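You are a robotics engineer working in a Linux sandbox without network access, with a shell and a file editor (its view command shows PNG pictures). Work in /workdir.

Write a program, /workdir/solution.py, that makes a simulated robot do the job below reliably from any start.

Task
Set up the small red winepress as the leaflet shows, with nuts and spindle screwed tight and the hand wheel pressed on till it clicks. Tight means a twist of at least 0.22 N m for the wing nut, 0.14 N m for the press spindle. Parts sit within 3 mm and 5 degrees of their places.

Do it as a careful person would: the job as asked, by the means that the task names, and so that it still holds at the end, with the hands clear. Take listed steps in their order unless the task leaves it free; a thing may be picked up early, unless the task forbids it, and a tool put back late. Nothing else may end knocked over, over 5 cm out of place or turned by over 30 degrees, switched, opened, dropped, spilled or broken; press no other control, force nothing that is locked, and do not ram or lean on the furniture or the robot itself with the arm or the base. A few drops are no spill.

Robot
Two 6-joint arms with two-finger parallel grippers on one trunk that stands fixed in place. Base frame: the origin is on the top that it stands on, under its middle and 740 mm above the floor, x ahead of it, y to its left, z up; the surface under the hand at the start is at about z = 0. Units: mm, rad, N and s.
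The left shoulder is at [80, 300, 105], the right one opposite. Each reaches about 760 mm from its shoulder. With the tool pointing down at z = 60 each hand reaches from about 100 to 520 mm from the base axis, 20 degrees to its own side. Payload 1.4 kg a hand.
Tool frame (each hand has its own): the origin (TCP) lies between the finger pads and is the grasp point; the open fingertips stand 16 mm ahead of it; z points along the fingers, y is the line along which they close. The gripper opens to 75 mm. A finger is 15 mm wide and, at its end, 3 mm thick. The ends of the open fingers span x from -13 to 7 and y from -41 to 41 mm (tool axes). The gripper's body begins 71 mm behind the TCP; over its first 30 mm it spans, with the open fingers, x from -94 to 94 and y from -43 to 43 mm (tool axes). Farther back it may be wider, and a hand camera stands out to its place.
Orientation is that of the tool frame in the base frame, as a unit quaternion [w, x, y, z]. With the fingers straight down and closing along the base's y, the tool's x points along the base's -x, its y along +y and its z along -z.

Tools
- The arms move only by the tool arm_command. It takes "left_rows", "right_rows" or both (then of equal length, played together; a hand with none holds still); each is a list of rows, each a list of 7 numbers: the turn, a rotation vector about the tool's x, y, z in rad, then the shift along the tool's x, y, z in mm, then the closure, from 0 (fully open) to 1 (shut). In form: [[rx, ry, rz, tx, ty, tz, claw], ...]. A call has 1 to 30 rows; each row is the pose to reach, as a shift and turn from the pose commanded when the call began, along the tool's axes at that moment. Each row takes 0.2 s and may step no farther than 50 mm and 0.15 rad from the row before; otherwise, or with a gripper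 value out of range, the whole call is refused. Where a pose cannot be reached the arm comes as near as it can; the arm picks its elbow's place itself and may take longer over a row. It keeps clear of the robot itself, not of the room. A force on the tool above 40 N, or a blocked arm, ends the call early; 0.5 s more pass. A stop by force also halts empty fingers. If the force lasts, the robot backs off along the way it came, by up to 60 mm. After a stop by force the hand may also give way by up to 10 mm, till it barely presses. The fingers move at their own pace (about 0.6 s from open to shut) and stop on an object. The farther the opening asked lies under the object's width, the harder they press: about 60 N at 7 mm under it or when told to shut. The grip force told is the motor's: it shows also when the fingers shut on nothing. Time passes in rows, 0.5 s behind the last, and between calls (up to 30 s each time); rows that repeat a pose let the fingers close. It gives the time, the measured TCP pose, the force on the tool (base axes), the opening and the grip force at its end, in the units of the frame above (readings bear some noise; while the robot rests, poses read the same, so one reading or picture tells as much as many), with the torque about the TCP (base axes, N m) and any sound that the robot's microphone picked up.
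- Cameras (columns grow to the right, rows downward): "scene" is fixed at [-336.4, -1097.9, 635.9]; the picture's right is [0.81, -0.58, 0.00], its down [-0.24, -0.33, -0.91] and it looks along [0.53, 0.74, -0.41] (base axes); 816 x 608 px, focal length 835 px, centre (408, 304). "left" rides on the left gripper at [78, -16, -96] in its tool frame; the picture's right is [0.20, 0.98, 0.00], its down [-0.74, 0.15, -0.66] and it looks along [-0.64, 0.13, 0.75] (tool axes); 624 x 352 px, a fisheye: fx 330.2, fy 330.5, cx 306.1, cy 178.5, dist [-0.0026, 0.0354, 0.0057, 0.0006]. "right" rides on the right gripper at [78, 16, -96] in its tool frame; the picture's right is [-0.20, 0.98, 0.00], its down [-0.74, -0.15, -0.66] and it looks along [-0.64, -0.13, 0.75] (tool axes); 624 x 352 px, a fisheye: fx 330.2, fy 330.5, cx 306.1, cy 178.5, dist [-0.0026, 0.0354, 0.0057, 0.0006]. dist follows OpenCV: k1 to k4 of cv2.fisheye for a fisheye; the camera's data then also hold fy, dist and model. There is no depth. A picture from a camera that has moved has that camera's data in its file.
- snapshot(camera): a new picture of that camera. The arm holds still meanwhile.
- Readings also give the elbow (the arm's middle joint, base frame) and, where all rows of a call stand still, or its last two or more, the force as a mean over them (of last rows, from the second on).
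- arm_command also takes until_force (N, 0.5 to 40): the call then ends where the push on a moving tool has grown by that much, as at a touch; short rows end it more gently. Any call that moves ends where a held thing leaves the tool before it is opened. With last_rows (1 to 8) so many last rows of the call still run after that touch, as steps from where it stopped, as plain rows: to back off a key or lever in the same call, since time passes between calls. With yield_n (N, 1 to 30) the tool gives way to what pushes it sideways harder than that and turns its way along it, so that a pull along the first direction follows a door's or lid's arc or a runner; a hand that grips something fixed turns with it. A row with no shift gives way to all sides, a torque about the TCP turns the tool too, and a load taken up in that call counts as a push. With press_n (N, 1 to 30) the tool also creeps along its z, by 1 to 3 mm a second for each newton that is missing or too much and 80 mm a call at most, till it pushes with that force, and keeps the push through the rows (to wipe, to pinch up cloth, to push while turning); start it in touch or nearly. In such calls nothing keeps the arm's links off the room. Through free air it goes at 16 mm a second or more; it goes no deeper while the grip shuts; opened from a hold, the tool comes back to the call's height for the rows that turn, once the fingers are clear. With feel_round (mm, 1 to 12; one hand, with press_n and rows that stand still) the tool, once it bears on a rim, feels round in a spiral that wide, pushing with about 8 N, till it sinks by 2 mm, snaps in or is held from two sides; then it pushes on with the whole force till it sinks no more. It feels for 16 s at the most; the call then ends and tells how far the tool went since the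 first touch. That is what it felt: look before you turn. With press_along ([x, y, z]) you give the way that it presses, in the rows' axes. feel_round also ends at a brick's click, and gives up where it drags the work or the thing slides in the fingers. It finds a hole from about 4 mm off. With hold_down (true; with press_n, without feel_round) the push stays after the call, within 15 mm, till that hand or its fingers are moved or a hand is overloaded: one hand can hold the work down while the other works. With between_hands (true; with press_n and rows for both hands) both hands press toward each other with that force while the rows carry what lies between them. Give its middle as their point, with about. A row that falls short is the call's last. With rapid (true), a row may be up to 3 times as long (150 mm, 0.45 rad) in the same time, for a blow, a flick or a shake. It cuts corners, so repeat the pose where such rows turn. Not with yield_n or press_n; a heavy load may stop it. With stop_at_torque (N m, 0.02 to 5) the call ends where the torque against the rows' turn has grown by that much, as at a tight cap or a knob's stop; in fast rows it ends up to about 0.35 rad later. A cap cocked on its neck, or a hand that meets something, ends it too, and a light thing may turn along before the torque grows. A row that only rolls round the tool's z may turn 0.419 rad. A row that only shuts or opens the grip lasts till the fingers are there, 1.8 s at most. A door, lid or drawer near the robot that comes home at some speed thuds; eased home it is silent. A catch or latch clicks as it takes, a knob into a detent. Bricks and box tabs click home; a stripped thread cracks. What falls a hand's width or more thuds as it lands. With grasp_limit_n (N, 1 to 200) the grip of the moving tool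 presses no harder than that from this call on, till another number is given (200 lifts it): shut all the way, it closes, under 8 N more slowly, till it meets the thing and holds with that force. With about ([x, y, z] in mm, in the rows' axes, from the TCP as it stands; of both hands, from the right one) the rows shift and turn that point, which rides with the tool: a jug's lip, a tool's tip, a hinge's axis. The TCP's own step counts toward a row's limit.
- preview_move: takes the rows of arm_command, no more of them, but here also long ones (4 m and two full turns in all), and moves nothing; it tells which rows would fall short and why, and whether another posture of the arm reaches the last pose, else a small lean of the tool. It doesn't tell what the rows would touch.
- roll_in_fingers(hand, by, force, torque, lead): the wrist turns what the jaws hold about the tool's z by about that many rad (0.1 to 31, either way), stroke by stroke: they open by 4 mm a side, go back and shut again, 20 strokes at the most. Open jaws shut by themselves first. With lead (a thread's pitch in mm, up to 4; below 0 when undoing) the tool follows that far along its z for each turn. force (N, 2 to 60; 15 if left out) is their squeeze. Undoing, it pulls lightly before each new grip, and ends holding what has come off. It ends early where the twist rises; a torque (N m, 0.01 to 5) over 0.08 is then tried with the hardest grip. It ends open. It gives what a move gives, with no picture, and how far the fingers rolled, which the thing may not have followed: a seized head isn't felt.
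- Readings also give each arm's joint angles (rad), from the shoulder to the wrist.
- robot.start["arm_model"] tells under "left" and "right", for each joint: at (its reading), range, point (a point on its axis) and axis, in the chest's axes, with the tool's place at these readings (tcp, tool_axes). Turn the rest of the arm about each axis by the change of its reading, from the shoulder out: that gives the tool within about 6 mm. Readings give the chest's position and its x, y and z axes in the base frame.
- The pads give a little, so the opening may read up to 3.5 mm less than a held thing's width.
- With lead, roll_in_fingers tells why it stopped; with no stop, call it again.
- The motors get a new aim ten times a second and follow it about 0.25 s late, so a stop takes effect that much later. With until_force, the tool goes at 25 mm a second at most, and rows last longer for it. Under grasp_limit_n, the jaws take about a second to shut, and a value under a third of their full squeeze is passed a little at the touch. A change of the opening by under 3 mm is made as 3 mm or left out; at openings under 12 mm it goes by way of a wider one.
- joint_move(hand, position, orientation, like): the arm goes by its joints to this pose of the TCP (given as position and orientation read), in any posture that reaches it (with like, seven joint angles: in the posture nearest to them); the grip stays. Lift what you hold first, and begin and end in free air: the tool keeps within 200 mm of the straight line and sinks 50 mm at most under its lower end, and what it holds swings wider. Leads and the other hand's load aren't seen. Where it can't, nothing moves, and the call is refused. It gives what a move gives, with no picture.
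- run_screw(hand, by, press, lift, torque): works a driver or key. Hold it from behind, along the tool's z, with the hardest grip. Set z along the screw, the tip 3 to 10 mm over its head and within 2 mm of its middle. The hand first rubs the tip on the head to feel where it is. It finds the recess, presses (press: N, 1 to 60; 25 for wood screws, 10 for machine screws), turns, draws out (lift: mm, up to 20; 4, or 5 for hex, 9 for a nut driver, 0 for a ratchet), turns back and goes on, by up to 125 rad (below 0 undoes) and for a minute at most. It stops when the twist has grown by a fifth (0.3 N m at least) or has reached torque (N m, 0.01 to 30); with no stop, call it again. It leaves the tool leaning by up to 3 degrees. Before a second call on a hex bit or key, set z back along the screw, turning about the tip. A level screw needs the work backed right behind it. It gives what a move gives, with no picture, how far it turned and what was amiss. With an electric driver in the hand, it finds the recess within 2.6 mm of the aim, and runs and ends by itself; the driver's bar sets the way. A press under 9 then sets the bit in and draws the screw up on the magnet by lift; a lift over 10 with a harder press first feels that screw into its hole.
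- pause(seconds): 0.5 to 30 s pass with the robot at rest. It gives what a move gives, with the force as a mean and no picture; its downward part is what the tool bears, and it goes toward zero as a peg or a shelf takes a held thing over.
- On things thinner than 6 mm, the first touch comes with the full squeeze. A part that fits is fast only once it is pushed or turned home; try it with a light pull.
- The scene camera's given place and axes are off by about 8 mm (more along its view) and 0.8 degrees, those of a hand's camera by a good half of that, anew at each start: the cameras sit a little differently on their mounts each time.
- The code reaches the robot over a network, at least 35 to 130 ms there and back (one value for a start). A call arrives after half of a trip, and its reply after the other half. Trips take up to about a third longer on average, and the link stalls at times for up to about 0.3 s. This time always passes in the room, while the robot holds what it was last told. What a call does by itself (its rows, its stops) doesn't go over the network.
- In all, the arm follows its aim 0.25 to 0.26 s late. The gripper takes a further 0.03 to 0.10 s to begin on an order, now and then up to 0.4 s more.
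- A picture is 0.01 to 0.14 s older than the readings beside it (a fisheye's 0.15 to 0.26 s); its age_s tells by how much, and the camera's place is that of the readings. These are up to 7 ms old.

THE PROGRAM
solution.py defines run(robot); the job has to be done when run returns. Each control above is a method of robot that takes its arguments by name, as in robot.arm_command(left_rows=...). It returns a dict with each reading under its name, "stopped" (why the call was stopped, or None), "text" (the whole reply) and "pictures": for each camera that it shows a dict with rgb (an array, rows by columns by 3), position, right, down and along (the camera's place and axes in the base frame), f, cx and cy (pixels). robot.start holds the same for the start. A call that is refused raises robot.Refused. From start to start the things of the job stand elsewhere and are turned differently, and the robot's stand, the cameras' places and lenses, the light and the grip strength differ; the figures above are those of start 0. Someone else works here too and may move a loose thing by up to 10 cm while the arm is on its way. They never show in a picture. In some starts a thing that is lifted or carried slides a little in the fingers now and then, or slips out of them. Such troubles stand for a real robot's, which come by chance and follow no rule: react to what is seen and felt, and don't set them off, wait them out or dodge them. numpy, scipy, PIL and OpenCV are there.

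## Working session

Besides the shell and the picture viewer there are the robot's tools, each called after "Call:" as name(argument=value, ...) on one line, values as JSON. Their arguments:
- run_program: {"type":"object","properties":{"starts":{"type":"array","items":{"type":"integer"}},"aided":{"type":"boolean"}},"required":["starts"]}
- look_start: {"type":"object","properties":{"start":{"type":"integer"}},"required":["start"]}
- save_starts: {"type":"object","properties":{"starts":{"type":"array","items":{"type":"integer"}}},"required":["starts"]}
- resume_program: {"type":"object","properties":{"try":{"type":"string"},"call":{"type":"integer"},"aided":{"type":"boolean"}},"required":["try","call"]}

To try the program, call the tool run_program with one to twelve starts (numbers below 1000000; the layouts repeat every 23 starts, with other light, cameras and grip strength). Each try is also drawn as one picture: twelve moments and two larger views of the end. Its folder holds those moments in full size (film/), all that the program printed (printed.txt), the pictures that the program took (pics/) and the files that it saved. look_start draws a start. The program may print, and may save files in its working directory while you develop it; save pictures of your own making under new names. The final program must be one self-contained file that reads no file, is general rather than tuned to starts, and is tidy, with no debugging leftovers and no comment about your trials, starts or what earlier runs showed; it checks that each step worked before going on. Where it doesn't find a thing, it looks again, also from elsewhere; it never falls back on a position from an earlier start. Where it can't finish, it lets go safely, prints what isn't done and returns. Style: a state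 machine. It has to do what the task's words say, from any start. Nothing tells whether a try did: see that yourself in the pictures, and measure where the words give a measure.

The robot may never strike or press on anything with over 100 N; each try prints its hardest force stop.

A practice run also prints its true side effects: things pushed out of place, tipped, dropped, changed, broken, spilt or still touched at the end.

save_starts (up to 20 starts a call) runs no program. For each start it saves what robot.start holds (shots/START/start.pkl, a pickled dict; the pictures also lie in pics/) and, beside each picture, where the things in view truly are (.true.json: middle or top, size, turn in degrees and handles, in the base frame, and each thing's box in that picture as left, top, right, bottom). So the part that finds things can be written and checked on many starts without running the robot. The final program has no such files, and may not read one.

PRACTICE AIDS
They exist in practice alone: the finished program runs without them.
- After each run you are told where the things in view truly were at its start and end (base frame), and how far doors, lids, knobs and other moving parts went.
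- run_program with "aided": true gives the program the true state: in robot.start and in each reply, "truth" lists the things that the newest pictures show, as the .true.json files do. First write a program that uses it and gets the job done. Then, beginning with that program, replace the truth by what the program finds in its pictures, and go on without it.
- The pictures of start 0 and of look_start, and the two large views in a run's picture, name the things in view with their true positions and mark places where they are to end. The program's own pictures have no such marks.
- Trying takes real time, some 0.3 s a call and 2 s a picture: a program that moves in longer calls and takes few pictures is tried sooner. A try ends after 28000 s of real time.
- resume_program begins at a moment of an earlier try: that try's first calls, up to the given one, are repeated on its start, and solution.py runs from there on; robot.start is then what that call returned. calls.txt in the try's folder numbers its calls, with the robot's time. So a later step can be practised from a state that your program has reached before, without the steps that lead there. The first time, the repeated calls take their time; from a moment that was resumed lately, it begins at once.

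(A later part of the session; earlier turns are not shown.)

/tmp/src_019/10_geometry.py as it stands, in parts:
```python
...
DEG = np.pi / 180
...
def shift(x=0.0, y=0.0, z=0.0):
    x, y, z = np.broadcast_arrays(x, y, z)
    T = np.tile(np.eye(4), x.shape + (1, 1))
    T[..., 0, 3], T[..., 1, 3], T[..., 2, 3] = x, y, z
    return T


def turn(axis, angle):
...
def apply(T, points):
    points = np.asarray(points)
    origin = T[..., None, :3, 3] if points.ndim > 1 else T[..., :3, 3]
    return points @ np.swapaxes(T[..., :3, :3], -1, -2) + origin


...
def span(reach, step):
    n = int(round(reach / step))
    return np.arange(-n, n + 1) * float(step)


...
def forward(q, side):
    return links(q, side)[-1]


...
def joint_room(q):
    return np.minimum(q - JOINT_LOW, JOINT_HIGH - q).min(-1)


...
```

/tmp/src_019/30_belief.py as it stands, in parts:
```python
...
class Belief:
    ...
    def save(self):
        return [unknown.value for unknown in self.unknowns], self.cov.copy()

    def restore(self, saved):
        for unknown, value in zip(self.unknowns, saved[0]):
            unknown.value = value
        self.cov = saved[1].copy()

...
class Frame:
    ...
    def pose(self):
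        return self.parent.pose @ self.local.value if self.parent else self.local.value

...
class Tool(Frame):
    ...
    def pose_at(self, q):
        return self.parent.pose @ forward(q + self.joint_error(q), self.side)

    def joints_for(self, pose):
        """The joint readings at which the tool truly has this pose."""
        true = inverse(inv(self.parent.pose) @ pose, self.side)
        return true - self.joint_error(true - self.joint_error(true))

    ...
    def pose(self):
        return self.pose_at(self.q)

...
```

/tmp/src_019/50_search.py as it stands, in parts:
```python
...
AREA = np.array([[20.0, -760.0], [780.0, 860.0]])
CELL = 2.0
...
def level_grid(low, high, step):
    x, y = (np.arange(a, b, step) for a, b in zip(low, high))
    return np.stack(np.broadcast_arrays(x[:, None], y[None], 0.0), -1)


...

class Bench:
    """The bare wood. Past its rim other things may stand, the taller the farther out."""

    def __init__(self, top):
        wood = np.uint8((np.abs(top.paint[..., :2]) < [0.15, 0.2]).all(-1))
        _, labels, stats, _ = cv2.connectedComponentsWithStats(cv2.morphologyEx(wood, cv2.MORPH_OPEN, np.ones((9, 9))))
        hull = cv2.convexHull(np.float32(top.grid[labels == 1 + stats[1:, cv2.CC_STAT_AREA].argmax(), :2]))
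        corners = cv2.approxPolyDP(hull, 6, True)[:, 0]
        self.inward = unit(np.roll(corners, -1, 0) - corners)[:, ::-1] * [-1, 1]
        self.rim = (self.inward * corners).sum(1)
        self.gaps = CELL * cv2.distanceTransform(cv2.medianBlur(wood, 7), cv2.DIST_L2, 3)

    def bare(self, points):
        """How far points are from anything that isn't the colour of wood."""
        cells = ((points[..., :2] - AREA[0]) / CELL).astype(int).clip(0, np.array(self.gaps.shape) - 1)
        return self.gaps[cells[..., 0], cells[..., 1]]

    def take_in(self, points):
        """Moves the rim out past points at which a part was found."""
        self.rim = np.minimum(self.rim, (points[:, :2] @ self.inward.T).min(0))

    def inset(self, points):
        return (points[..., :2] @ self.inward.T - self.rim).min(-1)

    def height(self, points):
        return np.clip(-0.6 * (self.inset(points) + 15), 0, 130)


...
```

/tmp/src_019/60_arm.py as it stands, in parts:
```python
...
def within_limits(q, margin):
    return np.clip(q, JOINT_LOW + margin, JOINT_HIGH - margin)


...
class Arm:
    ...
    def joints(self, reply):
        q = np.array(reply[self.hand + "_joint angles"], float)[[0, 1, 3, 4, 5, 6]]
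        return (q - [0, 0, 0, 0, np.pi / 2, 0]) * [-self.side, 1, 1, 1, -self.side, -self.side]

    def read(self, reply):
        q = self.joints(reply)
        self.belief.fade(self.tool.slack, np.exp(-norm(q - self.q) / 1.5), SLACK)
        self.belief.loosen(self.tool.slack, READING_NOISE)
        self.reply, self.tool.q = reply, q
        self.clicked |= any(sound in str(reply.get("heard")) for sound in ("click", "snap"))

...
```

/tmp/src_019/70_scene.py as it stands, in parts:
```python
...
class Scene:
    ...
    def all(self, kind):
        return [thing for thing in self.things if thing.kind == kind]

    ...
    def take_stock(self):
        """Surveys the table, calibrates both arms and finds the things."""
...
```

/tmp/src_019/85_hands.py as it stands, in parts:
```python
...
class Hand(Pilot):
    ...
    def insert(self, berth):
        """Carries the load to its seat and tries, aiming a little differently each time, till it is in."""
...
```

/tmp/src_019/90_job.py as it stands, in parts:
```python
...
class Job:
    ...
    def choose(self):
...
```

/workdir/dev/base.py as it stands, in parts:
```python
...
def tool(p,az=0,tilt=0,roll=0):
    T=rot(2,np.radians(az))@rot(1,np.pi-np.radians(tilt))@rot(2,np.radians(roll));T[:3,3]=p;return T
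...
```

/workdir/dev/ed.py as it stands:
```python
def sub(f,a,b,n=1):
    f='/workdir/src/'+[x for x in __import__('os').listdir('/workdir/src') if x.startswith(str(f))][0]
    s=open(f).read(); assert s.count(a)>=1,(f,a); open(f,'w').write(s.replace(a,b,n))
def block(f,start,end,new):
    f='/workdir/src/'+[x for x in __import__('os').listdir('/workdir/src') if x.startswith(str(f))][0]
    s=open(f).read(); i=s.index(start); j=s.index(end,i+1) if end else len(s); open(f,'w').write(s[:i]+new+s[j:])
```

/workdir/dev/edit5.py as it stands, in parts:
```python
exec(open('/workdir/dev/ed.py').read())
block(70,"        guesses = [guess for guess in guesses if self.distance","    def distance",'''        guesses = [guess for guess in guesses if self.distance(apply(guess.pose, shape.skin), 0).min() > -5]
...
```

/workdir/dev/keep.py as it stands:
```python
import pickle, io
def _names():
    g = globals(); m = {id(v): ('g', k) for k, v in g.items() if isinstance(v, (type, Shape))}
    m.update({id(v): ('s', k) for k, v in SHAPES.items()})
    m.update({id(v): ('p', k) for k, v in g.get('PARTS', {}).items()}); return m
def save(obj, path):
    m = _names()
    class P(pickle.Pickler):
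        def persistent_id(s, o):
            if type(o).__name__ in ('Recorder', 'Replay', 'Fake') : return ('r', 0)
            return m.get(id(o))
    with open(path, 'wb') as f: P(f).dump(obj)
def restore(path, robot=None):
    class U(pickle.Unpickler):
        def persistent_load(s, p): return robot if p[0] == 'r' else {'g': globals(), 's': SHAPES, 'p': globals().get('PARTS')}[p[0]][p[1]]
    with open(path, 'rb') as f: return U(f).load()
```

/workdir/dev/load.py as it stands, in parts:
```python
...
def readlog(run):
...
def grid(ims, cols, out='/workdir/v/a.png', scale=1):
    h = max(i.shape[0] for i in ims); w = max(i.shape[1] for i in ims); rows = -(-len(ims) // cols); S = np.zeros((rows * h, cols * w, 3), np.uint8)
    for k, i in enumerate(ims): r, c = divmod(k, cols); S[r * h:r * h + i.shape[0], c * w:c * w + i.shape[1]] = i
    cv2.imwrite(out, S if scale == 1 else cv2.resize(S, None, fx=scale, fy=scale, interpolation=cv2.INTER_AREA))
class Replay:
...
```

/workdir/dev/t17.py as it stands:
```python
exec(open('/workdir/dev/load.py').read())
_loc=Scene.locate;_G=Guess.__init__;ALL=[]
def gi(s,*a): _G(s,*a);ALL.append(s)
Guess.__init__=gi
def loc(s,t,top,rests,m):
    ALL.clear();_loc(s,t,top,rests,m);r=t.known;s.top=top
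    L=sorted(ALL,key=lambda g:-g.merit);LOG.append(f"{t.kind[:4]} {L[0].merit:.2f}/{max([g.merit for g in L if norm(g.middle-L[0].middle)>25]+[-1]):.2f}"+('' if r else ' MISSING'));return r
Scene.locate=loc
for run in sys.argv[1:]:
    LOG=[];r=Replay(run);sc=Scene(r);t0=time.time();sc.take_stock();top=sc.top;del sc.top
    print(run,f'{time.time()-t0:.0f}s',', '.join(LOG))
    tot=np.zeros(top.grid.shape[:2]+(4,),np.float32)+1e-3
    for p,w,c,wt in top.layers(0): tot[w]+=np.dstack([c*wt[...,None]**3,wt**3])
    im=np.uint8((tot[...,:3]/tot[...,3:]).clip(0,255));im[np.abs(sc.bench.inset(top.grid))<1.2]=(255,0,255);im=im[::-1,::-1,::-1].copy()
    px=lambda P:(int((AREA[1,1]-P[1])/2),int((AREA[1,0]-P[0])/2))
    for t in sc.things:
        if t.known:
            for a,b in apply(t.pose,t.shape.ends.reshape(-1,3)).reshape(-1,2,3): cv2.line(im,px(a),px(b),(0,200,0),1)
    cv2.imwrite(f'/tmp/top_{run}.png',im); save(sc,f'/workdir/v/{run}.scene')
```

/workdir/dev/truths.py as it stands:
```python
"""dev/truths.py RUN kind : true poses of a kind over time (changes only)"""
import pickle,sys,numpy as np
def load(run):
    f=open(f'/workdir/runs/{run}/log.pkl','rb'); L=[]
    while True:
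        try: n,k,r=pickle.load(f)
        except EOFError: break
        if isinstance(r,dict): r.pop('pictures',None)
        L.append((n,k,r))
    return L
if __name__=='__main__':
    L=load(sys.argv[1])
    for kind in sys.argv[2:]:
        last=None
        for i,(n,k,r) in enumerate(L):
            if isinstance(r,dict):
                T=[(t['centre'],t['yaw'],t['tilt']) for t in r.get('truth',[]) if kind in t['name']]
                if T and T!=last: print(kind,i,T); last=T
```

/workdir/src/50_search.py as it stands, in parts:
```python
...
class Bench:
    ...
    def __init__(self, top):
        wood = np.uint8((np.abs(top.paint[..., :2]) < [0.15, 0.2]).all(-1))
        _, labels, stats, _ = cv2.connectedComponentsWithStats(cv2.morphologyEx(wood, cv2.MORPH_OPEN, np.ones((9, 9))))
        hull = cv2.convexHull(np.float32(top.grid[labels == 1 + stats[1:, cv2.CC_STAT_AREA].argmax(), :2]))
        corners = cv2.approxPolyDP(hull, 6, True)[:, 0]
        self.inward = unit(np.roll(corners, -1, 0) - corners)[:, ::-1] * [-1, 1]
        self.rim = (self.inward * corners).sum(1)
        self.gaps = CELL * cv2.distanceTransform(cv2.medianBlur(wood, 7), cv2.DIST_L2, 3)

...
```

```bash
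cd /workdir && export OMP_NUM_THREADS=1 OPENBLAS_NUM_THREADS=1 && cat > dev/z6.py <<'E'
exec(open('/workdir/dev/load.py').read())
run,n,m=sys.argv[1],int(sys.argv[2]),int(sys.argv[3])
job,state,_,_=restore(f'/workdir/runs/{run}/ck/{n:04d}.pkl')
job.choose();p=job.plan;arm=p.hand.arm
grasp=p.thing.pose@p.twin@p.hold.pose
top=apply(p.thing.pose,p.thing.shape.ends.reshape(-1,3))[:,2].max()
hov=shift(z=top+40-grasp[2,3])@grasp
q=arm.tool.joints_for(hov);print('grasp',grasp[:3,3],'top',top,'q',q,'room',joint_room(q),'reaches',arm.tool.pose_at(within_limits(q,.02))[:3,3],'nominal',forward(q,arm.side)[:3,3])
for i,(nn,k,r) in enumerate(readlog(run)):
    if i==m: q2=arm.joints(r);print(q2,(q2-q)/DEG,arm.tool.pose_at(q2)[:3,3],r[arm.hand+'_position']);break
print(arm.friction.model.value.reshape(4,6)/DEG, arm.friction.weight.value)
E
python3 dev/z6.py 019_start12 187 189; python3 dev/z6.py 019_start6 255 257; cat src/30_belief.py | sed -n '60,170p'
```

```text
grasp [346.83 167.81  89.99] top 95.90019575211122 q [1.08 1.06 0.24 1.42 0.53 0.81] room -0.11860855064800979 reaches [338.02 148.67  93.43] nominal [364.03 147.42 129.95]
[1.08 1.07 0.36 1.44 0.52 0.81] [-0.14  0.29  6.97  0.81 -0.52 -0.14] [337.46 147.82  94.55] [355.0, 132.1, 92.6]
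[[ 0.19  0.26  0.32  0.45  0.38  0.24]
 [ 0.    0.06  0.05  0.08  0.11  0.1 ]
 [-0.    0.12 -0.05  0.    0.02 -0.03]
 [ 0.   -0.02 -0.    0.03 -0.02 -0.  ]] [0.]
grasp [277.81 179.85  88.95] top 95.83728893476155 q [1.34 1.08 0.25 1.54 0.83 1.22] room -0.11387839048266143 reaches [275.38 168.4  100.76] nominal [273.93 184.17 137.16]
[1.33 1.07 0.38 1.53 0.84 1.22] [-0.18 -0.42  7.67 -0.53  0.1  -0.16] [276.26 164.67 104.31] [272.4, 170.6, 105.8]
[[ 0.21  0.16  0.24  0.42  0.51  0.42]
 [ 0.    0.07  0.06  0.11  0.1   0.1 ]
 [ 0.02 -0.18 -0.1   0.06 -0.01  0.08]
 [ 0.    0.02 -0.02 -0.   -0.02 -0.  ]] [0.]
            for G, H, g in terms:
                used = np.flatnonzero(G.any(0))
                information[np.ix_(used, used)] += G[:, used].T @ H @ G[:, used]
                gradient += g @ G
            cov = np.linalg.solve(np.eye(size) + self.cov @ information, self.cov)
            change = cov @ (gradient + information @ change)
            for unknown, value in zip(self.unknowns, before):
                step = change[unknown.at]
                unknown.value = value + step if value.ndim == 1 else value @ motion(step)
        self.cov = (cov + cov.T) / 2


class Frame:
    """A frame whose pose in its parent frame is estimated."""

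    def __init__(self, belief, parent, local):
        self.belief, self.parent, self.local = belief, parent, local

    @property
    def pose(self):
        return self.parent.pose @ self.local.value if self.parent else self.local.value

    def jacobian(self):
        """How the frame moves in the world with each number of the belief."""
        G = self.parent.jacobian() if self.parent else np.zeros((6, len(self.belief.cov)))
        G[:, self.local.at] += adjoint(self.pose)
        return G

    def relative(self, other):
        """This frame as the other sees it, and the Jacobian of that in its own axes."""
        pose = self.pose
        return inv(other.pose) @ pose, adjoint(inv(pose)) @ (self.jacobian() - other.jacobian())


class Tool(Frame):
    """The true tool frame: joint readings plus their offsets, flex under gravity and slack."""

    def __init__(self, base, side, errors, slack, q):
        super().__init__(base.belief, base, None)
        self.side, self.errors, self.slack, self.q = side, errors, slack, q

    def joint_error(self, q):
        offset, flex = self.errors.value.reshape(2, 6)
        return offset + flex * gravity_torque(q) + self.slack.value

    def frames(self, q):
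        return self.parent.pose @ np.array(links(q + self.joint_error(q), self.side))

    def pose_at(self, q):
        return self.parent.pose @ forward(q + self.joint_error(q), self.side)

    def joints_for(self, pose):
        """The joint readings at which the tool truly has this pose."""
        true = inverse(inv(self.parent.pose) @ pose, self.side)
        return true - self.joint_error(true - self.joint_error(true))

    @property
    def pose(self):
        return self.pose_at(self.q)

    def jacobian(self):
        columns = jacobian(self.frames(self.q), np.zeros(3)).T
        G = self.parent.jacobian()
        G[:, self.errors.at] = np.c_[columns, columns * gravity_torque(self.q)]
        G[:, self.slack.at] = columns
        return G


class Thing(Frame):
    """A part, lying on the table, seated on another part or held by a tool."""

    def __init__(self, belief, kind):
        super().__init__(belief, None, belief.add(np.eye(4), np.zeros(6)))
        self.kind, self.shape = kind, SHAPES[kind]
        self.found = self.seated = False
        self.missed_at = []

    @property
    def known(self):
        return self.found and getattr(self.parent, "known", True)

    @property
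    def root(self):
        """The thing at the bottom of the pile that this one is in."""
        return self.parent.root if isinstance(self.parent, Thing) else self

    @property
    def middle(self):
        return apply(self.pose, self.shape.middle)

    def errors(self, spread, frame):
        """Errors along and about a frame's axes (else the world's, through the middle) in the thing's own."""
        return adjoint(inv(self.pose) @ (shift(*self.middle) if frame is None else frame)) * spread

    def put(self, pose, spread, parent=None, frame=None):
        self.parent, self.found = parent, True
        self.local.value = inv(parent.pose) @ pose if parent else pose
        self.belief.reset(self.local, self.local.value, self.errors(spread, frame))

    def loosen(self, spread, frame=None):
        self.belief.loosen(self.local, self.errors(spread, frame))
```

```bash
cd /workdir && grep -H "left the tool\|slipped out\|turned in" runs/01[4-9]*/dev.txt | grep TROUBLE | cut -c1-110; for r in runs/01[4-9]*; do grep -B12 "TROUBLE.*left the tool" $r/dev.txt 2>/dev/null | grep "INSERT\|SET_DOWN" | grep -v TROUBLE | sed "s|^|$r |" | cut -c1-60; done; python3 - <<'E'
import sys; sys.path.insert(0,'/workdir/dev')
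from truths import *
L=load('019_start4')
print([t for t in L[301][2].get('truth',[])+L[300][2].get('truth',[])+L[299][2].get('truth',[]) if 'oak stave' in t['name'] and t['tilt']>50][:1])
E
grep -n "stave" src/20_shapes.py; sed -n '/def make_stave/,/^$/p' src/20_shapes.py
```

```text
runs/015_start21/dev.txt:[970] TROUBLE INSERT the left arm stopped short: stopped in row 6 (left hand): the he
runs/018_start0/dev.txt:[933] TROUBLE INSERT the right arm stopped short: stopped in row 5 (right hand): the h
runs/018_start7/dev.txt:[975] TROUBLE INSERT the right arm stopped short: stopped in row 15 (right hand): the 
runs/018_start9/dev.txt:[477] TROUBLE INSERT the left arm stopped short: stopped in row 9 (left hand): the hel
runs/019_start10/dev.txt:[365] TROUBLE INSERT the left arm stopped short: stopped in row 15 (left hand): the h
runs/015_start21 [962] INSERT nut t 1993 real 2683 cpu 171
runs/018_start0 [932] INSERT spindle t 2169 real 3019 cpu 17
runs/018_start7 [974] INSERT wheel t 2181 real 3155 cpu 186
runs/018_start9 [476] INSERT hoop t 1101 real 1410 cpu 127
runs/019_start10 [357] INSERT stave t 895 real 1385 cpu 112
runs/019_start10 [360] SET_DOWN stave t 906 real 1410 cpu 11
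runs/019_start10 [363] INSERT stave t 918 real 1429 cpu 114
[{'name': 'oak stave', 'centre': [366.0, 107.0, 6.0], 'size': [12.0, 26.0, 90.0], 'yaw': 83.0, 'tilt': 90, 'foot_top_z': [0.0, 12.0]}]
175:def make_rack(stave_places=()):
177:    for place in stave_places:
190:    "stave": Shape().loft([rectangle(3.6, 10.6, 0), rectangle(6, 13, 2.4), rectangle(6, 13, STAVE_LENGTH)])
```

```bash
cd /workdir && export OMP_NUM_THREADS=1 OPENBLAS_NUM_THREADS=1 && tail -n 14 runs/019_start11/dev.txt | cut -c1-160; timeout 300 python3 dev/t17.py 019_start11 && python3 -c "
import cv2
im=cv2.imread('/tmp/top_019_start11.png');print(im.shape);cv2.imwrite('/workdir/v/a.png',cv2.resize(im[120:,380:],None,fx=2.2,fy=2.2,interpolation=cv2.INTER_CUBIC))"
```

```text
[243]    reply {'head pan, tilt': [-0.323, 0.925]}
[245]    reply {'head pan, tilt': [-0.323, 0.925]}
[246]    reply {'head pan, tilt': [-0.323, 0.925]}
[248]    reply {'head pan, tilt': [-0.323, 0.925]}
[249]    reply {'head pan, tilt': [-0.323, 0.925]}
[251]    reply {'head pan, tilt': [-0.323, 0.925]}
[252]    reply {'head pan, tilt': [-0.323, 0.925]}
[254]    reply {'head pan, tilt': [-0.323, 0.925]}
[255]    reply {'head pan, tilt': [-0.323, 0.925]}
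[257]    reply {'head pan, tilt': [-0.323, 0.925]}
[258]    reply {'head pan, tilt': [-0.323, 0.925]}
[260]    reply {'head pan, tilt': [-0.323, 0.925]}
[260] CHOOSE parcel t 527 real 596 cpu 48
[260] FINISH parcel t 527 real 596 cpu 48
019_start11 28s pres 0.45/0.03, ring 0.47/-0.02, hoop 0.74/-1.00, yoke 0.63/-1.00, rack 0.60/0.40, bloc 0.55/0.21, plun 0.71/0.08, whee 0.58/0.23, beak 0.67/0.19, parc 0.13/0.11 MISSING, spin 0.39/0.24, nut 0.39/0.29, nut 0.29/0.11
(380, 810, 3)
```

View /workdir/v/a.png

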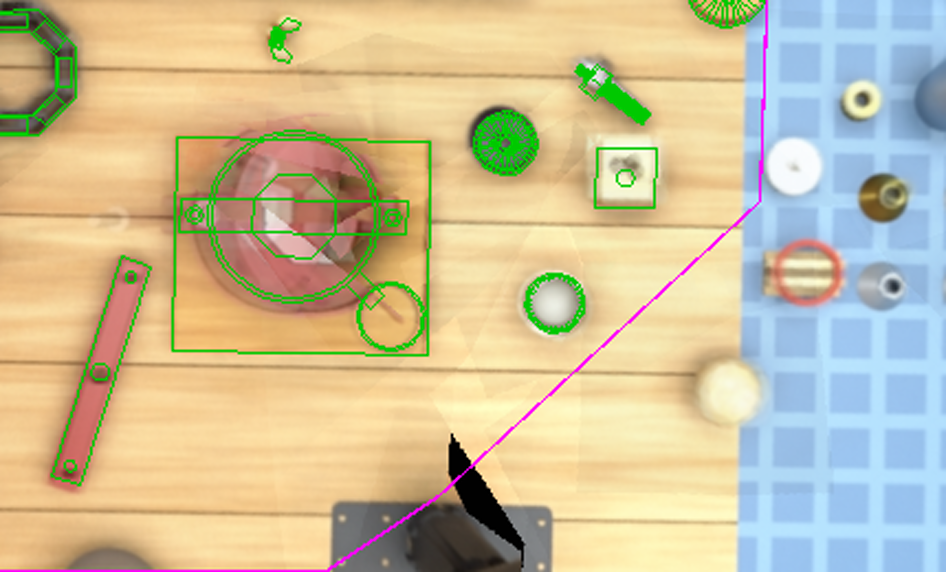

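```bash
cd /workdir && export OMP_NUM_THREADS=1 OPENBLAS_NUM_THREADS=1 && cat > dev/z7.py <<'E'
exec(open('/workdir/dev/load.py').read())
# saves the paint of the survey's top view
class Stop(Exception): pass
for run in sys.argv[1:]:
    def init(s,top):
        np.save(f'/workdir/v/paint_{run}.npy',top.paint.astype(np.float16)); raise Stop
    Bench.__init__=init
    try: Scene(Replay(run)).take_stock()
    except Stop: pass
E
(timeout 560 python3 dev/z7.py 019_start11 019_start2 019_start4 019_start6 019_start8 019_start10 019_start12 019_start14 014_start15 & timeout 560 python3 dev/z7.py 018_start0 018_start1 018_start3 018_start5 018_start7 018_start9 018_start13 018_start21 014_start40; wait); ls v/paint*; cat > dev/z8.py <<'E'
exec(open('/workdir/dev/load.py').read())
ims=[]
for f in sorted(glob.glob('/workdir/v/paint_*.npy')):
    top=types.SimpleNamespace(paint=np.float32(np.load(f)),grid=level_grid(*AREA,CELL));b=Bench(top)
    wood=np.uint8((np.abs(top.paint[..., :2]) < [0.15, 0.2]).all(-1));op=cv2.morphologyEx(wood, cv2.MORPH_OPEN, np.ones((9, 9)))
    im=np.dstack([wood*100+op*100]*3).astype(np.uint8);im[np.abs(b.inset(top.grid))<2.5]=(255,0,255);im=im[::-1,::-1].copy();cv2.putText(im,f[-15:-4],(5,370),0,1,(0,255,255),2);ims.append(im)
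grid(ims,3,scale=0.55)
E
python3 dev/z8.py
```

```text
v/paint_014_start15.npy
v/paint_014_start40.npy
v/paint_018_start0.npy
v/paint_018_start1.npy
v/paint_018_start13.npy
v/paint_018_start21.npy
v/paint_018_start3.npy
v/paint_018_start5.npy
v/paint_018_start7.npy
v/paint_018_start9.npy
v/paint_019_start10.npy
v/paint_019_start11.npy
v/paint_019_start12.npy
v/paint_019_start14.npy
v/paint_019_start2.npy
v/paint_019_start4.npy
v/paint_019_start6.npy
v/paint_019_start8.npy
```

View /workdir/v/a.png

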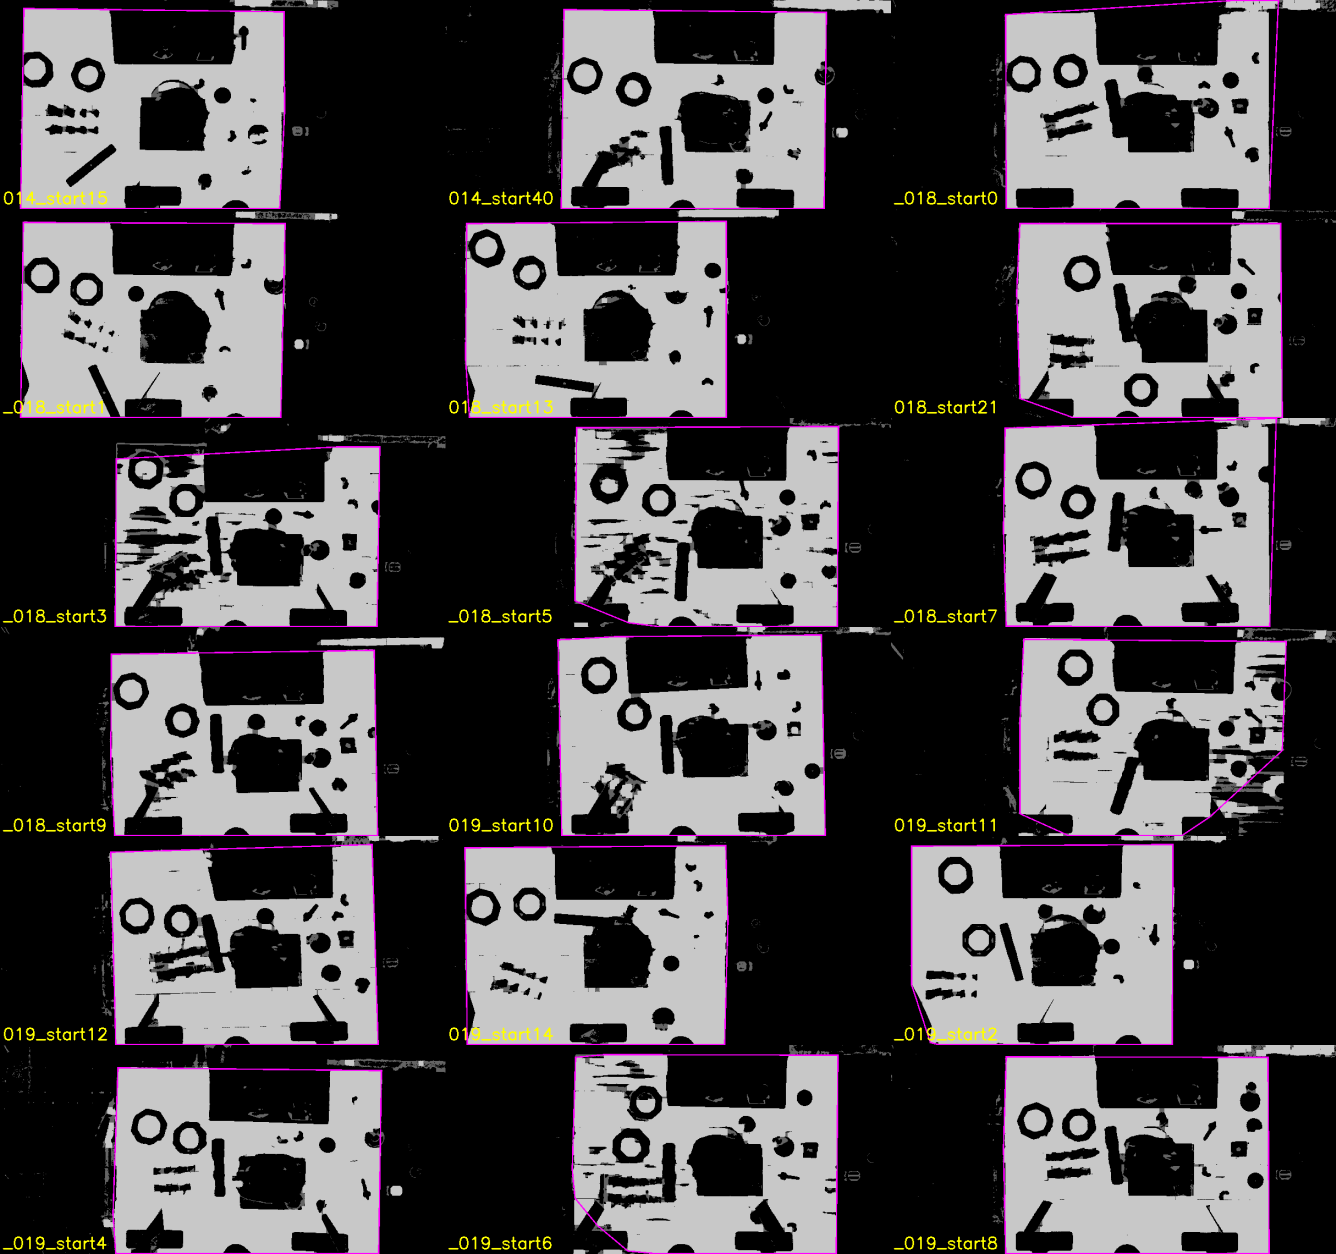

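```bash
cd /workdir && export OMP_NUM_THREADS=1 OPENBLAS_NUM_THREADS=1 && cat src/40_vision.py | sed -n '1,125p'; cat > dev/z9.py <<'E'
exec(open('/workdir/dev/load.py').read())
G=level_grid(*AREA,CELL)
for f in sorted(glob.glob('/workdir/v/paint_*.npy')):
    P=np.float32(np.load(f));out=[]
    for lo,hi in ((-550,-350),(-200,-50),(50,200),(300,460)):
        m=(G[...,1]>lo)&(G[...,1]<hi)&(G[...,0]>100)&(G[...,0]<650)&(np.abs(P[...,:2])<[.3,.4]).all(-1)
        v=P[m][:,:2]; out.append(f'{np.median(v,0)} iqr {np.diff(np.percentile(v,[25,75],axis=0),axis=0)[0]}' if m.sum()>5000 else '-')
    print(f[-15:-4],' | '.join(out))
E
python3 dev/z9.py
```

```text
# ---------------------------------------------------------------------------
# Pictures: projection, edges and features
# ---------------------------------------------------------------------------

NUDGE = np.array([0.05] * 3 + [2e-4] * 3)
NUDGES = motion(np.diag(NUDGE))
EDGE_BIAS = 0.5
OPPONENT_COLOURS = np.float32([[0.33, 0.8, 0.3], [0.33, -0.8, 0.3], [0.33, 0, -0.6]])


def hidden(points, triangles, slack=1.0):
    """Which points lie behind a triangle, as seen from the origin."""
    if not len(triangles) or not len(points):
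        return np.zeros(len(points), bool)
    sides = np.cross(triangles, np.roll(triangles, -1, 1))
    volume = (sides[:, 0] * triangles[:, 2]).sum(1)
    sides, volume = np.float32(sides[volume < 0]), np.float32(volume[volume < 0])
    rays = np.float32(points * (1 - slack / norm(points))[:, None])
    a, b, c = (rays @ sides[:, k].T for k in range(3))
    return ((np.maximum(np.maximum(a, b), c) <= 0) & (a + b + c < volume)).any(1)


def sample(image, uv, how=cv2.INTER_LINEAR):
    return cv2.remap(image, np.float32(uv), None, how, borderMode=cv2.BORDER_REPLICATE)


def colour_gradients(rgb):
    """The gradients of three opponent colours, and how large noise makes them."""
    colours = cv2.GaussianBlur(np.float32(rgb), (0, 0), 0.6) @ OPPONENT_COLOURS
    gx, gy = cv2.Sobel(colours, -1, 1, 0) / 8, cv2.Sobel(colours, -1, 0, 1) / 8
    return gx, gy, 0.7 + 0.012 * cv2.blur(colours[..., 0], (9, 9))


def edge_maps(gx, gy, noise):
    """For eight directions of the normal: how surely an edge runs through each pixel."""
    xx, xy, yy = (np.einsum("ijk,ijk->ij", a, b) / noise ** 2 for a, b in ((gx, gx), (gx, gy), (gy, gy)))
    maps = []
    for angle in np.arange(8) * np.pi / 8:
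        c, s = float(np.cos(angle)), float(np.sin(angle))
        across = np.abs(c * c * xx + 2 * c * s * xy + s * s * yy)
        edge = np.maximum(0, np.sqrt(across) - 2 * np.sqrt(np.abs(xx + yy - across))) ** 2
        maps.append(edge / (edge + 6))
    return maps


def tints(rgb):
    """Redness, yellowness and brightness, on a log scale."""
    return np.log(np.float32(rgb) + 20) @ np.float32([[1, 0, 0], [-1, 1, 1], [0, -1, 0]])


def normal_index(tangent):
    return np.rint(heading(tangent) * 8 / np.pi + 4).astype(int) % 8


class Picture:
    """A picture of a hand's fisheye camera. `eye` is its frame, `wood` the table's tint in that camera."""

    def __init__(self, data, eye, opening, wood):
        self.rgb, self.eye, self.opening, self.wood = data["rgb"], eye, opening, wood
        self.focal = np.array([data["f"], data["fy"]])
        self.centre = np.array([data["cx"], data["cy"]])
        self.lens = np.r_[np.asarray(data["dist"], float)[::-1], 1]
        self.size = np.array(self.rgb.shape[1::-1])
        self.gx, self.gy, self.noise = colour_gradients(self.rgb)
        self.place_gripper()

    def place_gripper(self):
        self.gripper = apply(inv(self.eye.local.value), gripper_triangles(self.opening))

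    def project(self, points):
        r = np.hypot(points[..., 0], points[..., 1]) + 1e-9
        angle = np.arctan2(r, points[..., 2])
        scale = angle * np.polyval(self.lens, angle ** 2) / r
        return points[..., :2] * scale[..., None] * self.focal + self.centre

    def rays(self, uv):
        xy = (uv - self.centre) / self.focal
        angle = r = norm(xy)[..., None] + 1e-9
        for _ in range(8):
            angle = r / np.polyval(self.lens, angle ** 2)
        return np.concatenate([xy / r * np.sin(angle), np.cos(angle)], -1)

    def inside(self, uv, border=3):
        return ((uv > border) & (uv < self.size - 1 - border)).all(-1)

    def shows(self, points, screens):
        """Which points, given in the camera's frame, are in the picture and behind none of the screens."""
        shown = self.inside(self.project(points))
        for triangles in screens:
            shown[shown] = ~hidden(points[shown], triangles)
        return shown

    def tints_at(self, points):
        return tints(sample(self.rgb, self.project(points)[None])[0]) if len(points) else np.zeros((0, 3))

    def against_wood(self, tint):
        """A tint less the wood's, free of the camera's colour cast and saturation."""
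        return (tint - self.wood) / [self.wood[1] + self.wood[0], self.wood[1] + self.wood[0], 1]

    def open_pixels(self):
        """An image that is 0 where the gripper is in the way and 1 elsewhere."""
        mask = np.ones(self.rgb.shape[:2], np.float32)
        corners = self.gripper[(self.gripper[..., 2] > 1).all(1)]
        along = np.linspace(0, 1, 6)[:, None]
        rims = corners[:, :, None] * (1 - along) + np.roll(corners, -1, 1)[:, :, None] * along
        for rim in self.project(rims).reshape(len(corners), -1, 2):
            cv2.fillPoly(mask, [np.int32(np.rint(rim))], 0)
        return cv2.erode(mask, np.ones((7, 7)), borderValue=0)

    def features(self):
        """Rays and descriptors of SIFT features off the gripper."""
        grey = cv2.createCLAHE(2.0, (6, 4)).apply(cv2.cvtColor(self.rgb, cv2.COLOR_RGB2GRAY))
        sift = cv2.SIFT_create(1500, contrastThreshold=0.015)
        points, descriptors = sift.detectAndCompute(grey, np.uint8(self.open_pixels()))
        if len(points) < 2:
            return np.zeros((0, 3)), np.zeros((0, 128))
        uv = np.array([point.pt for point in points]) - 0.25
        return self.rays(uv), np.sqrt(descriptors / descriptors.sum(1, keepdims=True))


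def outline(shape, T, step):
    """Points, `step` radians apart, on the edges that show from the origin, with their tangents and edge numbers."""
    facing = (shape.normals * (inv(T)[:3, 3] - shape.ends[:, :1])).sum(2) > 0
    ends = shape.ends[(facing[:, 0] != facing[:, 1]) | (shape.sharp & facing[:, 0])]
    seen = apply(T, ends)
014_start15 - | [ 0. -0.] iqr [0.05 0.07] | [0.01 0.01] iqr [0.05 0.07] | [0.02 0.04] iqr [0.04 0.07]
014_start40 [-0.03 -0.  ] iqr [0.03 0.05] | [-0.01  0.  ] iqr [0.12 0.09] | [-0.01  0.02] iqr [0.05 0.07] | [-0.01 -0.02] iqr [0.05 0.06]
_018_start0 [-0.04 -0.02] iqr [0.05 0.07] | [-0.01  0.  ] iqr [0.11 0.08] | [-0.02  0.02] iqr [0.05 0.09] | [-0.01  0.  ] iqr [0.05 0.06]
_018_start1 - | [0. 0.] iqr [0.04 0.06] | [0.01 0.  ] iqr [0.05 0.07] | [0.01 0.01] iqr [0.04 0.07]
018_start13 - | [-0.   -0.01] iqr [0.04 0.06] | [0.01 0.  ] iqr [0.05 0.07] | [0.02 0.03] iqr [0.05 0.07]
018_start21 [-0.03  0.01] iqr [0.05 0.07] | [-0.01  0.02] iqr [0.12 0.08] | [-0.01  0.01] iqr [0.07 0.07] | [ 0.01 -0.03] iqr [0.11 0.17]
_018_start3 [-0.06  0.01] iqr [0.07 0.06] | [-0.02 -0.  ] iqr [0.14 0.14] | [-0.02  0.02] iqr [0.16 0.11] | [-0.04 -0.  ] iqr [0.16 0.06]
_018_start5 [-0.03  0.01] iqr [0.08 0.06] | [-0.04 -0.  ] iqr [0.12 0.11] | [-0.02  0.03] iqr [0.14 0.12] | [0.07 0.01] iqr [0.13 0.1 ]
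_018_start7 [-0.04 -0.01] iqr [0.04 0.06] | [-0.01  0.02] iqr [0.11 0.07] | [-0.02  0.02] iqr [0.04 0.07] | [-0.    0.01] iqr [0.05 0.06]
_018_start9 [-0.05 -0.03] iqr [0.06 0.06] | [-0.02  0.  ] iqr [0.09 0.1 ] | [-0.02  0.01] iqr [0.06 0.08] | [-0.01 -0.01] iqr [0.04 0.05]
019_start10 [-0.03  0.01] iqr [0.05 0.07] | [-0.01  0.02] iqr [0.13 0.07] | [-0.01  0.02] iqr [0.06 0.09] | [-0.01  0.  ] iqr [0.05 0.07]
019_start11 [-0.1  -0.02] iqr [0.13 0.07] | [-0.    0.02] iqr [0.15 0.08] | [0.   0.02] iqr [0.08 0.07] | [ 0.03 -0.01] iqr [0.17 0.12]
019_start12 [-0.05 -0.01] iqr [0.06 0.06] | [-0.02  0.02] iqr [0.07 0.08] | [-0.02  0.02] iqr [0.07 0.09] | [-0.01 -0.  ] iqr [0.05 0.05]
019_start14 - | [-0. -0.] iqr [0.05 0.07] | [ 0.01 -0.  ] iqr [0.06 0.07] | [0.02 0.02] iqr [0.05 0.07]
_019_start2 - | [ 0. -0.] iqr [0.05 0.06] | [0.02 0.02] iqr [0.09 0.07] | [0.02 0.02] iqr [0.04 0.06]
_019_start4 [-0.02  0.02] iqr [0.04 0.06] | [-0.01 -0.  ] iqr [0.11 0.27] | [-0.01  0.  ] iqr [0.04 0.06] | [ 0.   -0.02] iqr [0.04 0.05]
_019_start6 [-0.04 -0.01] iqr [0.06 0.06] | [-0.01  0.01] iqr [0.12 0.07] | [0.   0.02] iqr [0.14 0.1 ] | [0.01 0.02] iqr [0.12 0.09]
_019_start8 [-0.04 -0.01] iqr [0.06 0.06] | [-0.01  0.01] iqr [0.14 0.08] | [-0.02  0.01] iqr [0.06 0.07] | [-0.   -0.02] iqr [0.04 0.05]
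```

```bash
cd /workdir && export OMP_NUM_THREADS=1 OPENBLAS_NUM_THREADS=1 && python3 - <<'E'
exec(open('/workdir/dev/ed.py').read())
sub(50,'''        wood = np.uint8((np.abs(top.paint[..., :2]) < [0.15, 0.2]).all(-1))
        _, labels, stats, _ = cv2.connectedComponentsWithStats(cv2.morphologyEx(wood, cv2.MORPH_OPEN, np.ones((9, 9))))
''','''        wood = np.uint8((np.abs(top.paint[..., :2]) < [0.26, 0.26]).all(-1))
        _, labels, stats, _ = cv2.connectedComponentsWithStats(cv2.morphologyEx(wood, cv2.MORPH_OPEN, np.ones((17, 17))))
''')
E
sed -i 's/\[0.15, 0.2\]/[0.26, 0.26]/; s/np.ones((9, 9))/np.ones((17,17))/' dev/z8.py; python3 dev/z8.py
```

```text
(no output)
```

View /workdir/v/a.png

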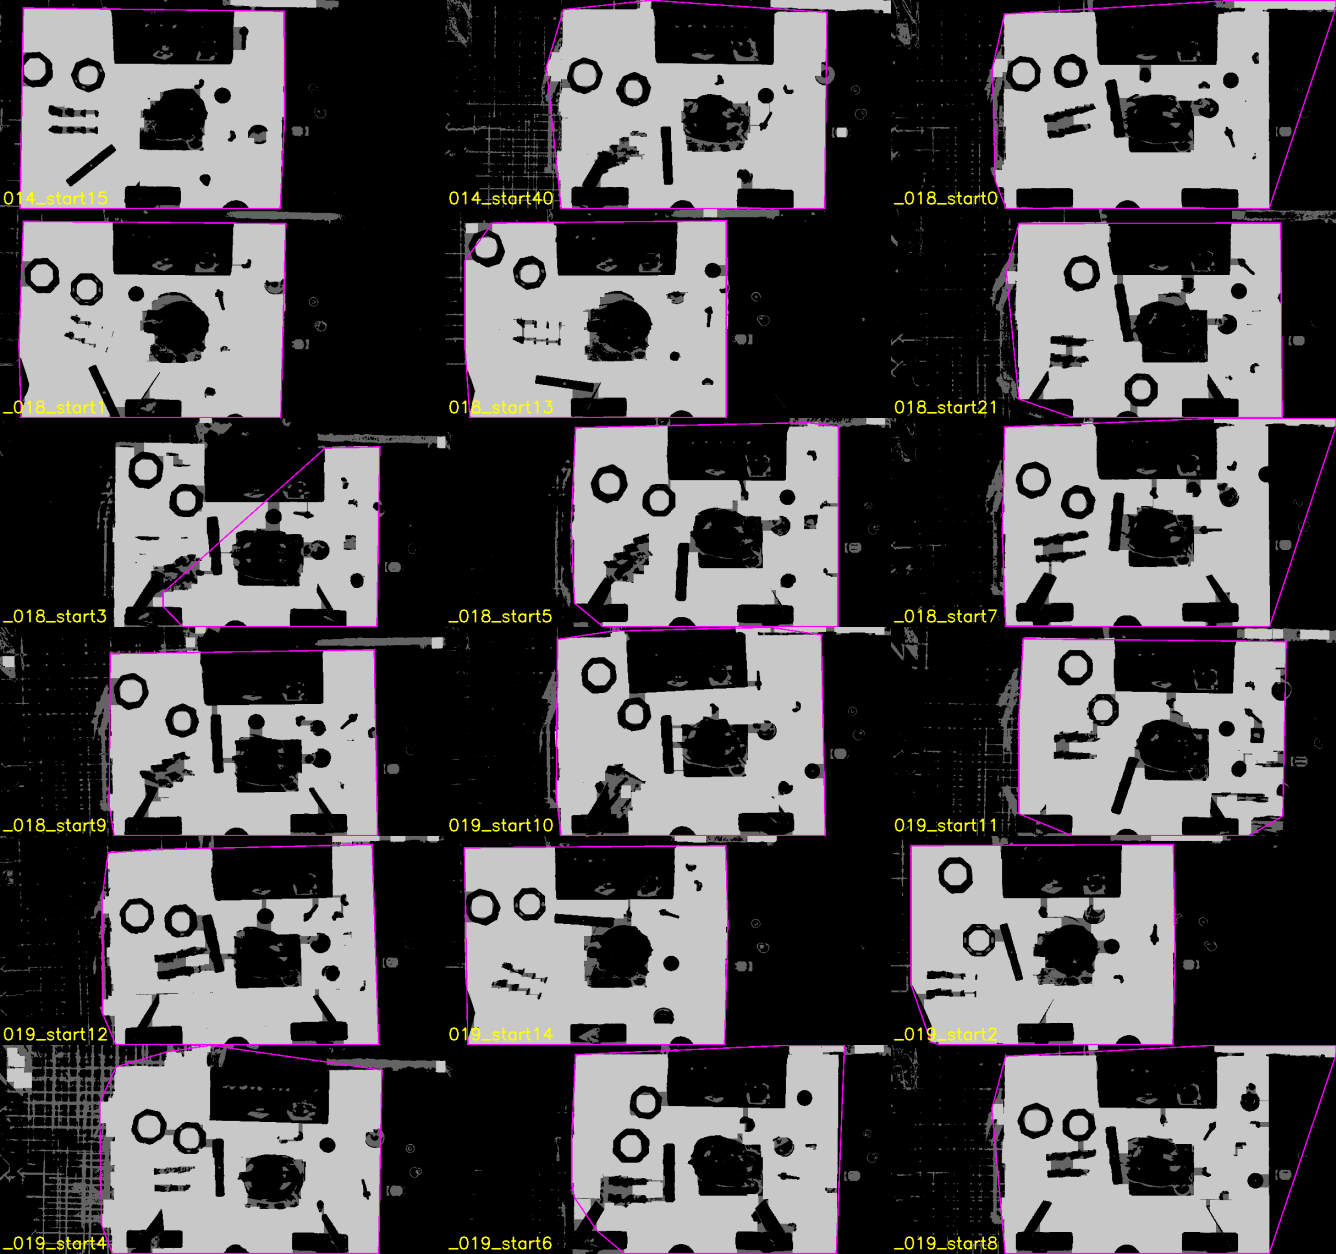

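```bash
cd /workdir && export OMP_NUM_THREADS=1 OPENBLAS_NUM_THREADS=1 && python3 - <<'E'
exec(open('/workdir/dev/ed.py').read())
block(50,'class Bench:','        self.gaps = CELL','''class Bench:
    """The bare wood. Past its rim other things may stand, the taller the farther out."""

    def __init__(self, top):
        wood = np.uint8((np.abs(top.paint[..., :2]) < [0.22, 0.24]).all(-1))
        gains, cells = cv2.morphologyEx(wood, cv2.MORPH_OPEN, np.ones((9, 9))).ravel() - 0.3, top.grid.reshape(-1, 3)
        self.inward, self.rim = np.array([[1.0, 0]]), AREA[0, :1]
        for side in (90, -90, 180):
            normals = turn(2, (side + span(6, 0.5)) * DEG)[:, :2, 0]
            levels = (np.int32((cells[:, :2] @ normal + 1000) / CELL) for normal in normals)
            cut_off = np.cumsum([np.bincount(level, gains * (self.inset(cells) > 0), 1000) for level in levels], 1)
            k, level = np.unravel_index(cut_off.argmin(), cut_off.shape)
            self.inward, self.rim = np.r_[self.inward, [normals[k]]], np.r_[self.rim, (level + 1) * CELL - 1000]
''')
E
sed -n '/^class Bench/,/^class TopView/p' src/50_search.py; cat dev/ed.py
sed -i 's/\[0.26, 0.26\]/[0.22, 0.24]/; s/np.ones((17,17))/np.ones((9,9))/' dev/z8.py; time python3 dev/z8.py
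```

```text
class Bench:
    """The bare wood. Past its rim other things may stand, the taller the farther out."""

    def __init__(self, top):
        wood = np.uint8((np.abs(top.paint[..., :2]) < [0.22, 0.24]).all(-1))
        gains, cells = cv2.morphologyEx(wood, cv2.MORPH_OPEN, np.ones((9, 9))).ravel() - 0.3, top.grid.reshape(-1, 3)
        self.inward, self.rim = np.array([[1.0, 0]]), AREA[0, :1]
        for side in (90, -90, 180):
            normals = turn(2, (side + span(6, 0.5)) * DEG)[:, :2, 0]
            levels = (np.int32((cells[:, :2] @ normal + 1000) / CELL) for normal in normals)
            cut_off = np.cumsum([np.bincount(level, gains * (self.inset(cells) > 0), 1000) for level in levels], 1)
            k, level = np.unravel_index(cut_off.argmin(), cut_off.shape)
            self.inward, self.rim = np.r_[self.inward, [normals[k]]], np.r_[self.rim, (level + 1) * CELL - 1000]
        self.gaps = CELL * cv2.distanceTransform(cv2.medianBlur(wood, 7), cv2.DIST_L2, 3)

    def bare(self, points):
        """How far points are from anything that isn't the colour of wood."""
        cells = ((points[..., :2] - AREA[0]) / CELL).astype(int).clip(0, np.array(self.gaps.shape) - 1)
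        return self.gaps[cells[..., 0], cells[..., 1]]

    def take_in(self, points):
        """Moves the rim out past points at which a part was found."""
        self.rim = np.minimum(self.rim, (points[:, :2] @ self.inward.T).min(0))

    def inset(self, points):
        return (points[..., :2] @ self.inward.T - self.rim).min(-1)

    def height(self, points):
        return np.clip(-0.6 * (self.inset(points) + 15), 0, 130)


class TopView:
def sub(f,a,b,n=1):
    f='/workdir/src/'+[x for x in __import__('os').listdir('/workdir/src') if x.startswith(str(f))][0]
    s=open(f).read(); assert s.count(a)>=1,(f,a); open(f,'w').write(s.replace(a,b,n))
def block(f,start,end,new):
    f='/workdir/src/'+[x for x in __import__('os').listdir('/workdir/src') if x.startswith(str(f))][0]
    s=open(f).read(); i=s.index(start); j=s.index(end,i+1) if end else len(s); open(f,'w').write(s[:i]+new+s[j:])
real	0m14.601s
user	0m14.403s
sys	0m0.184s
```

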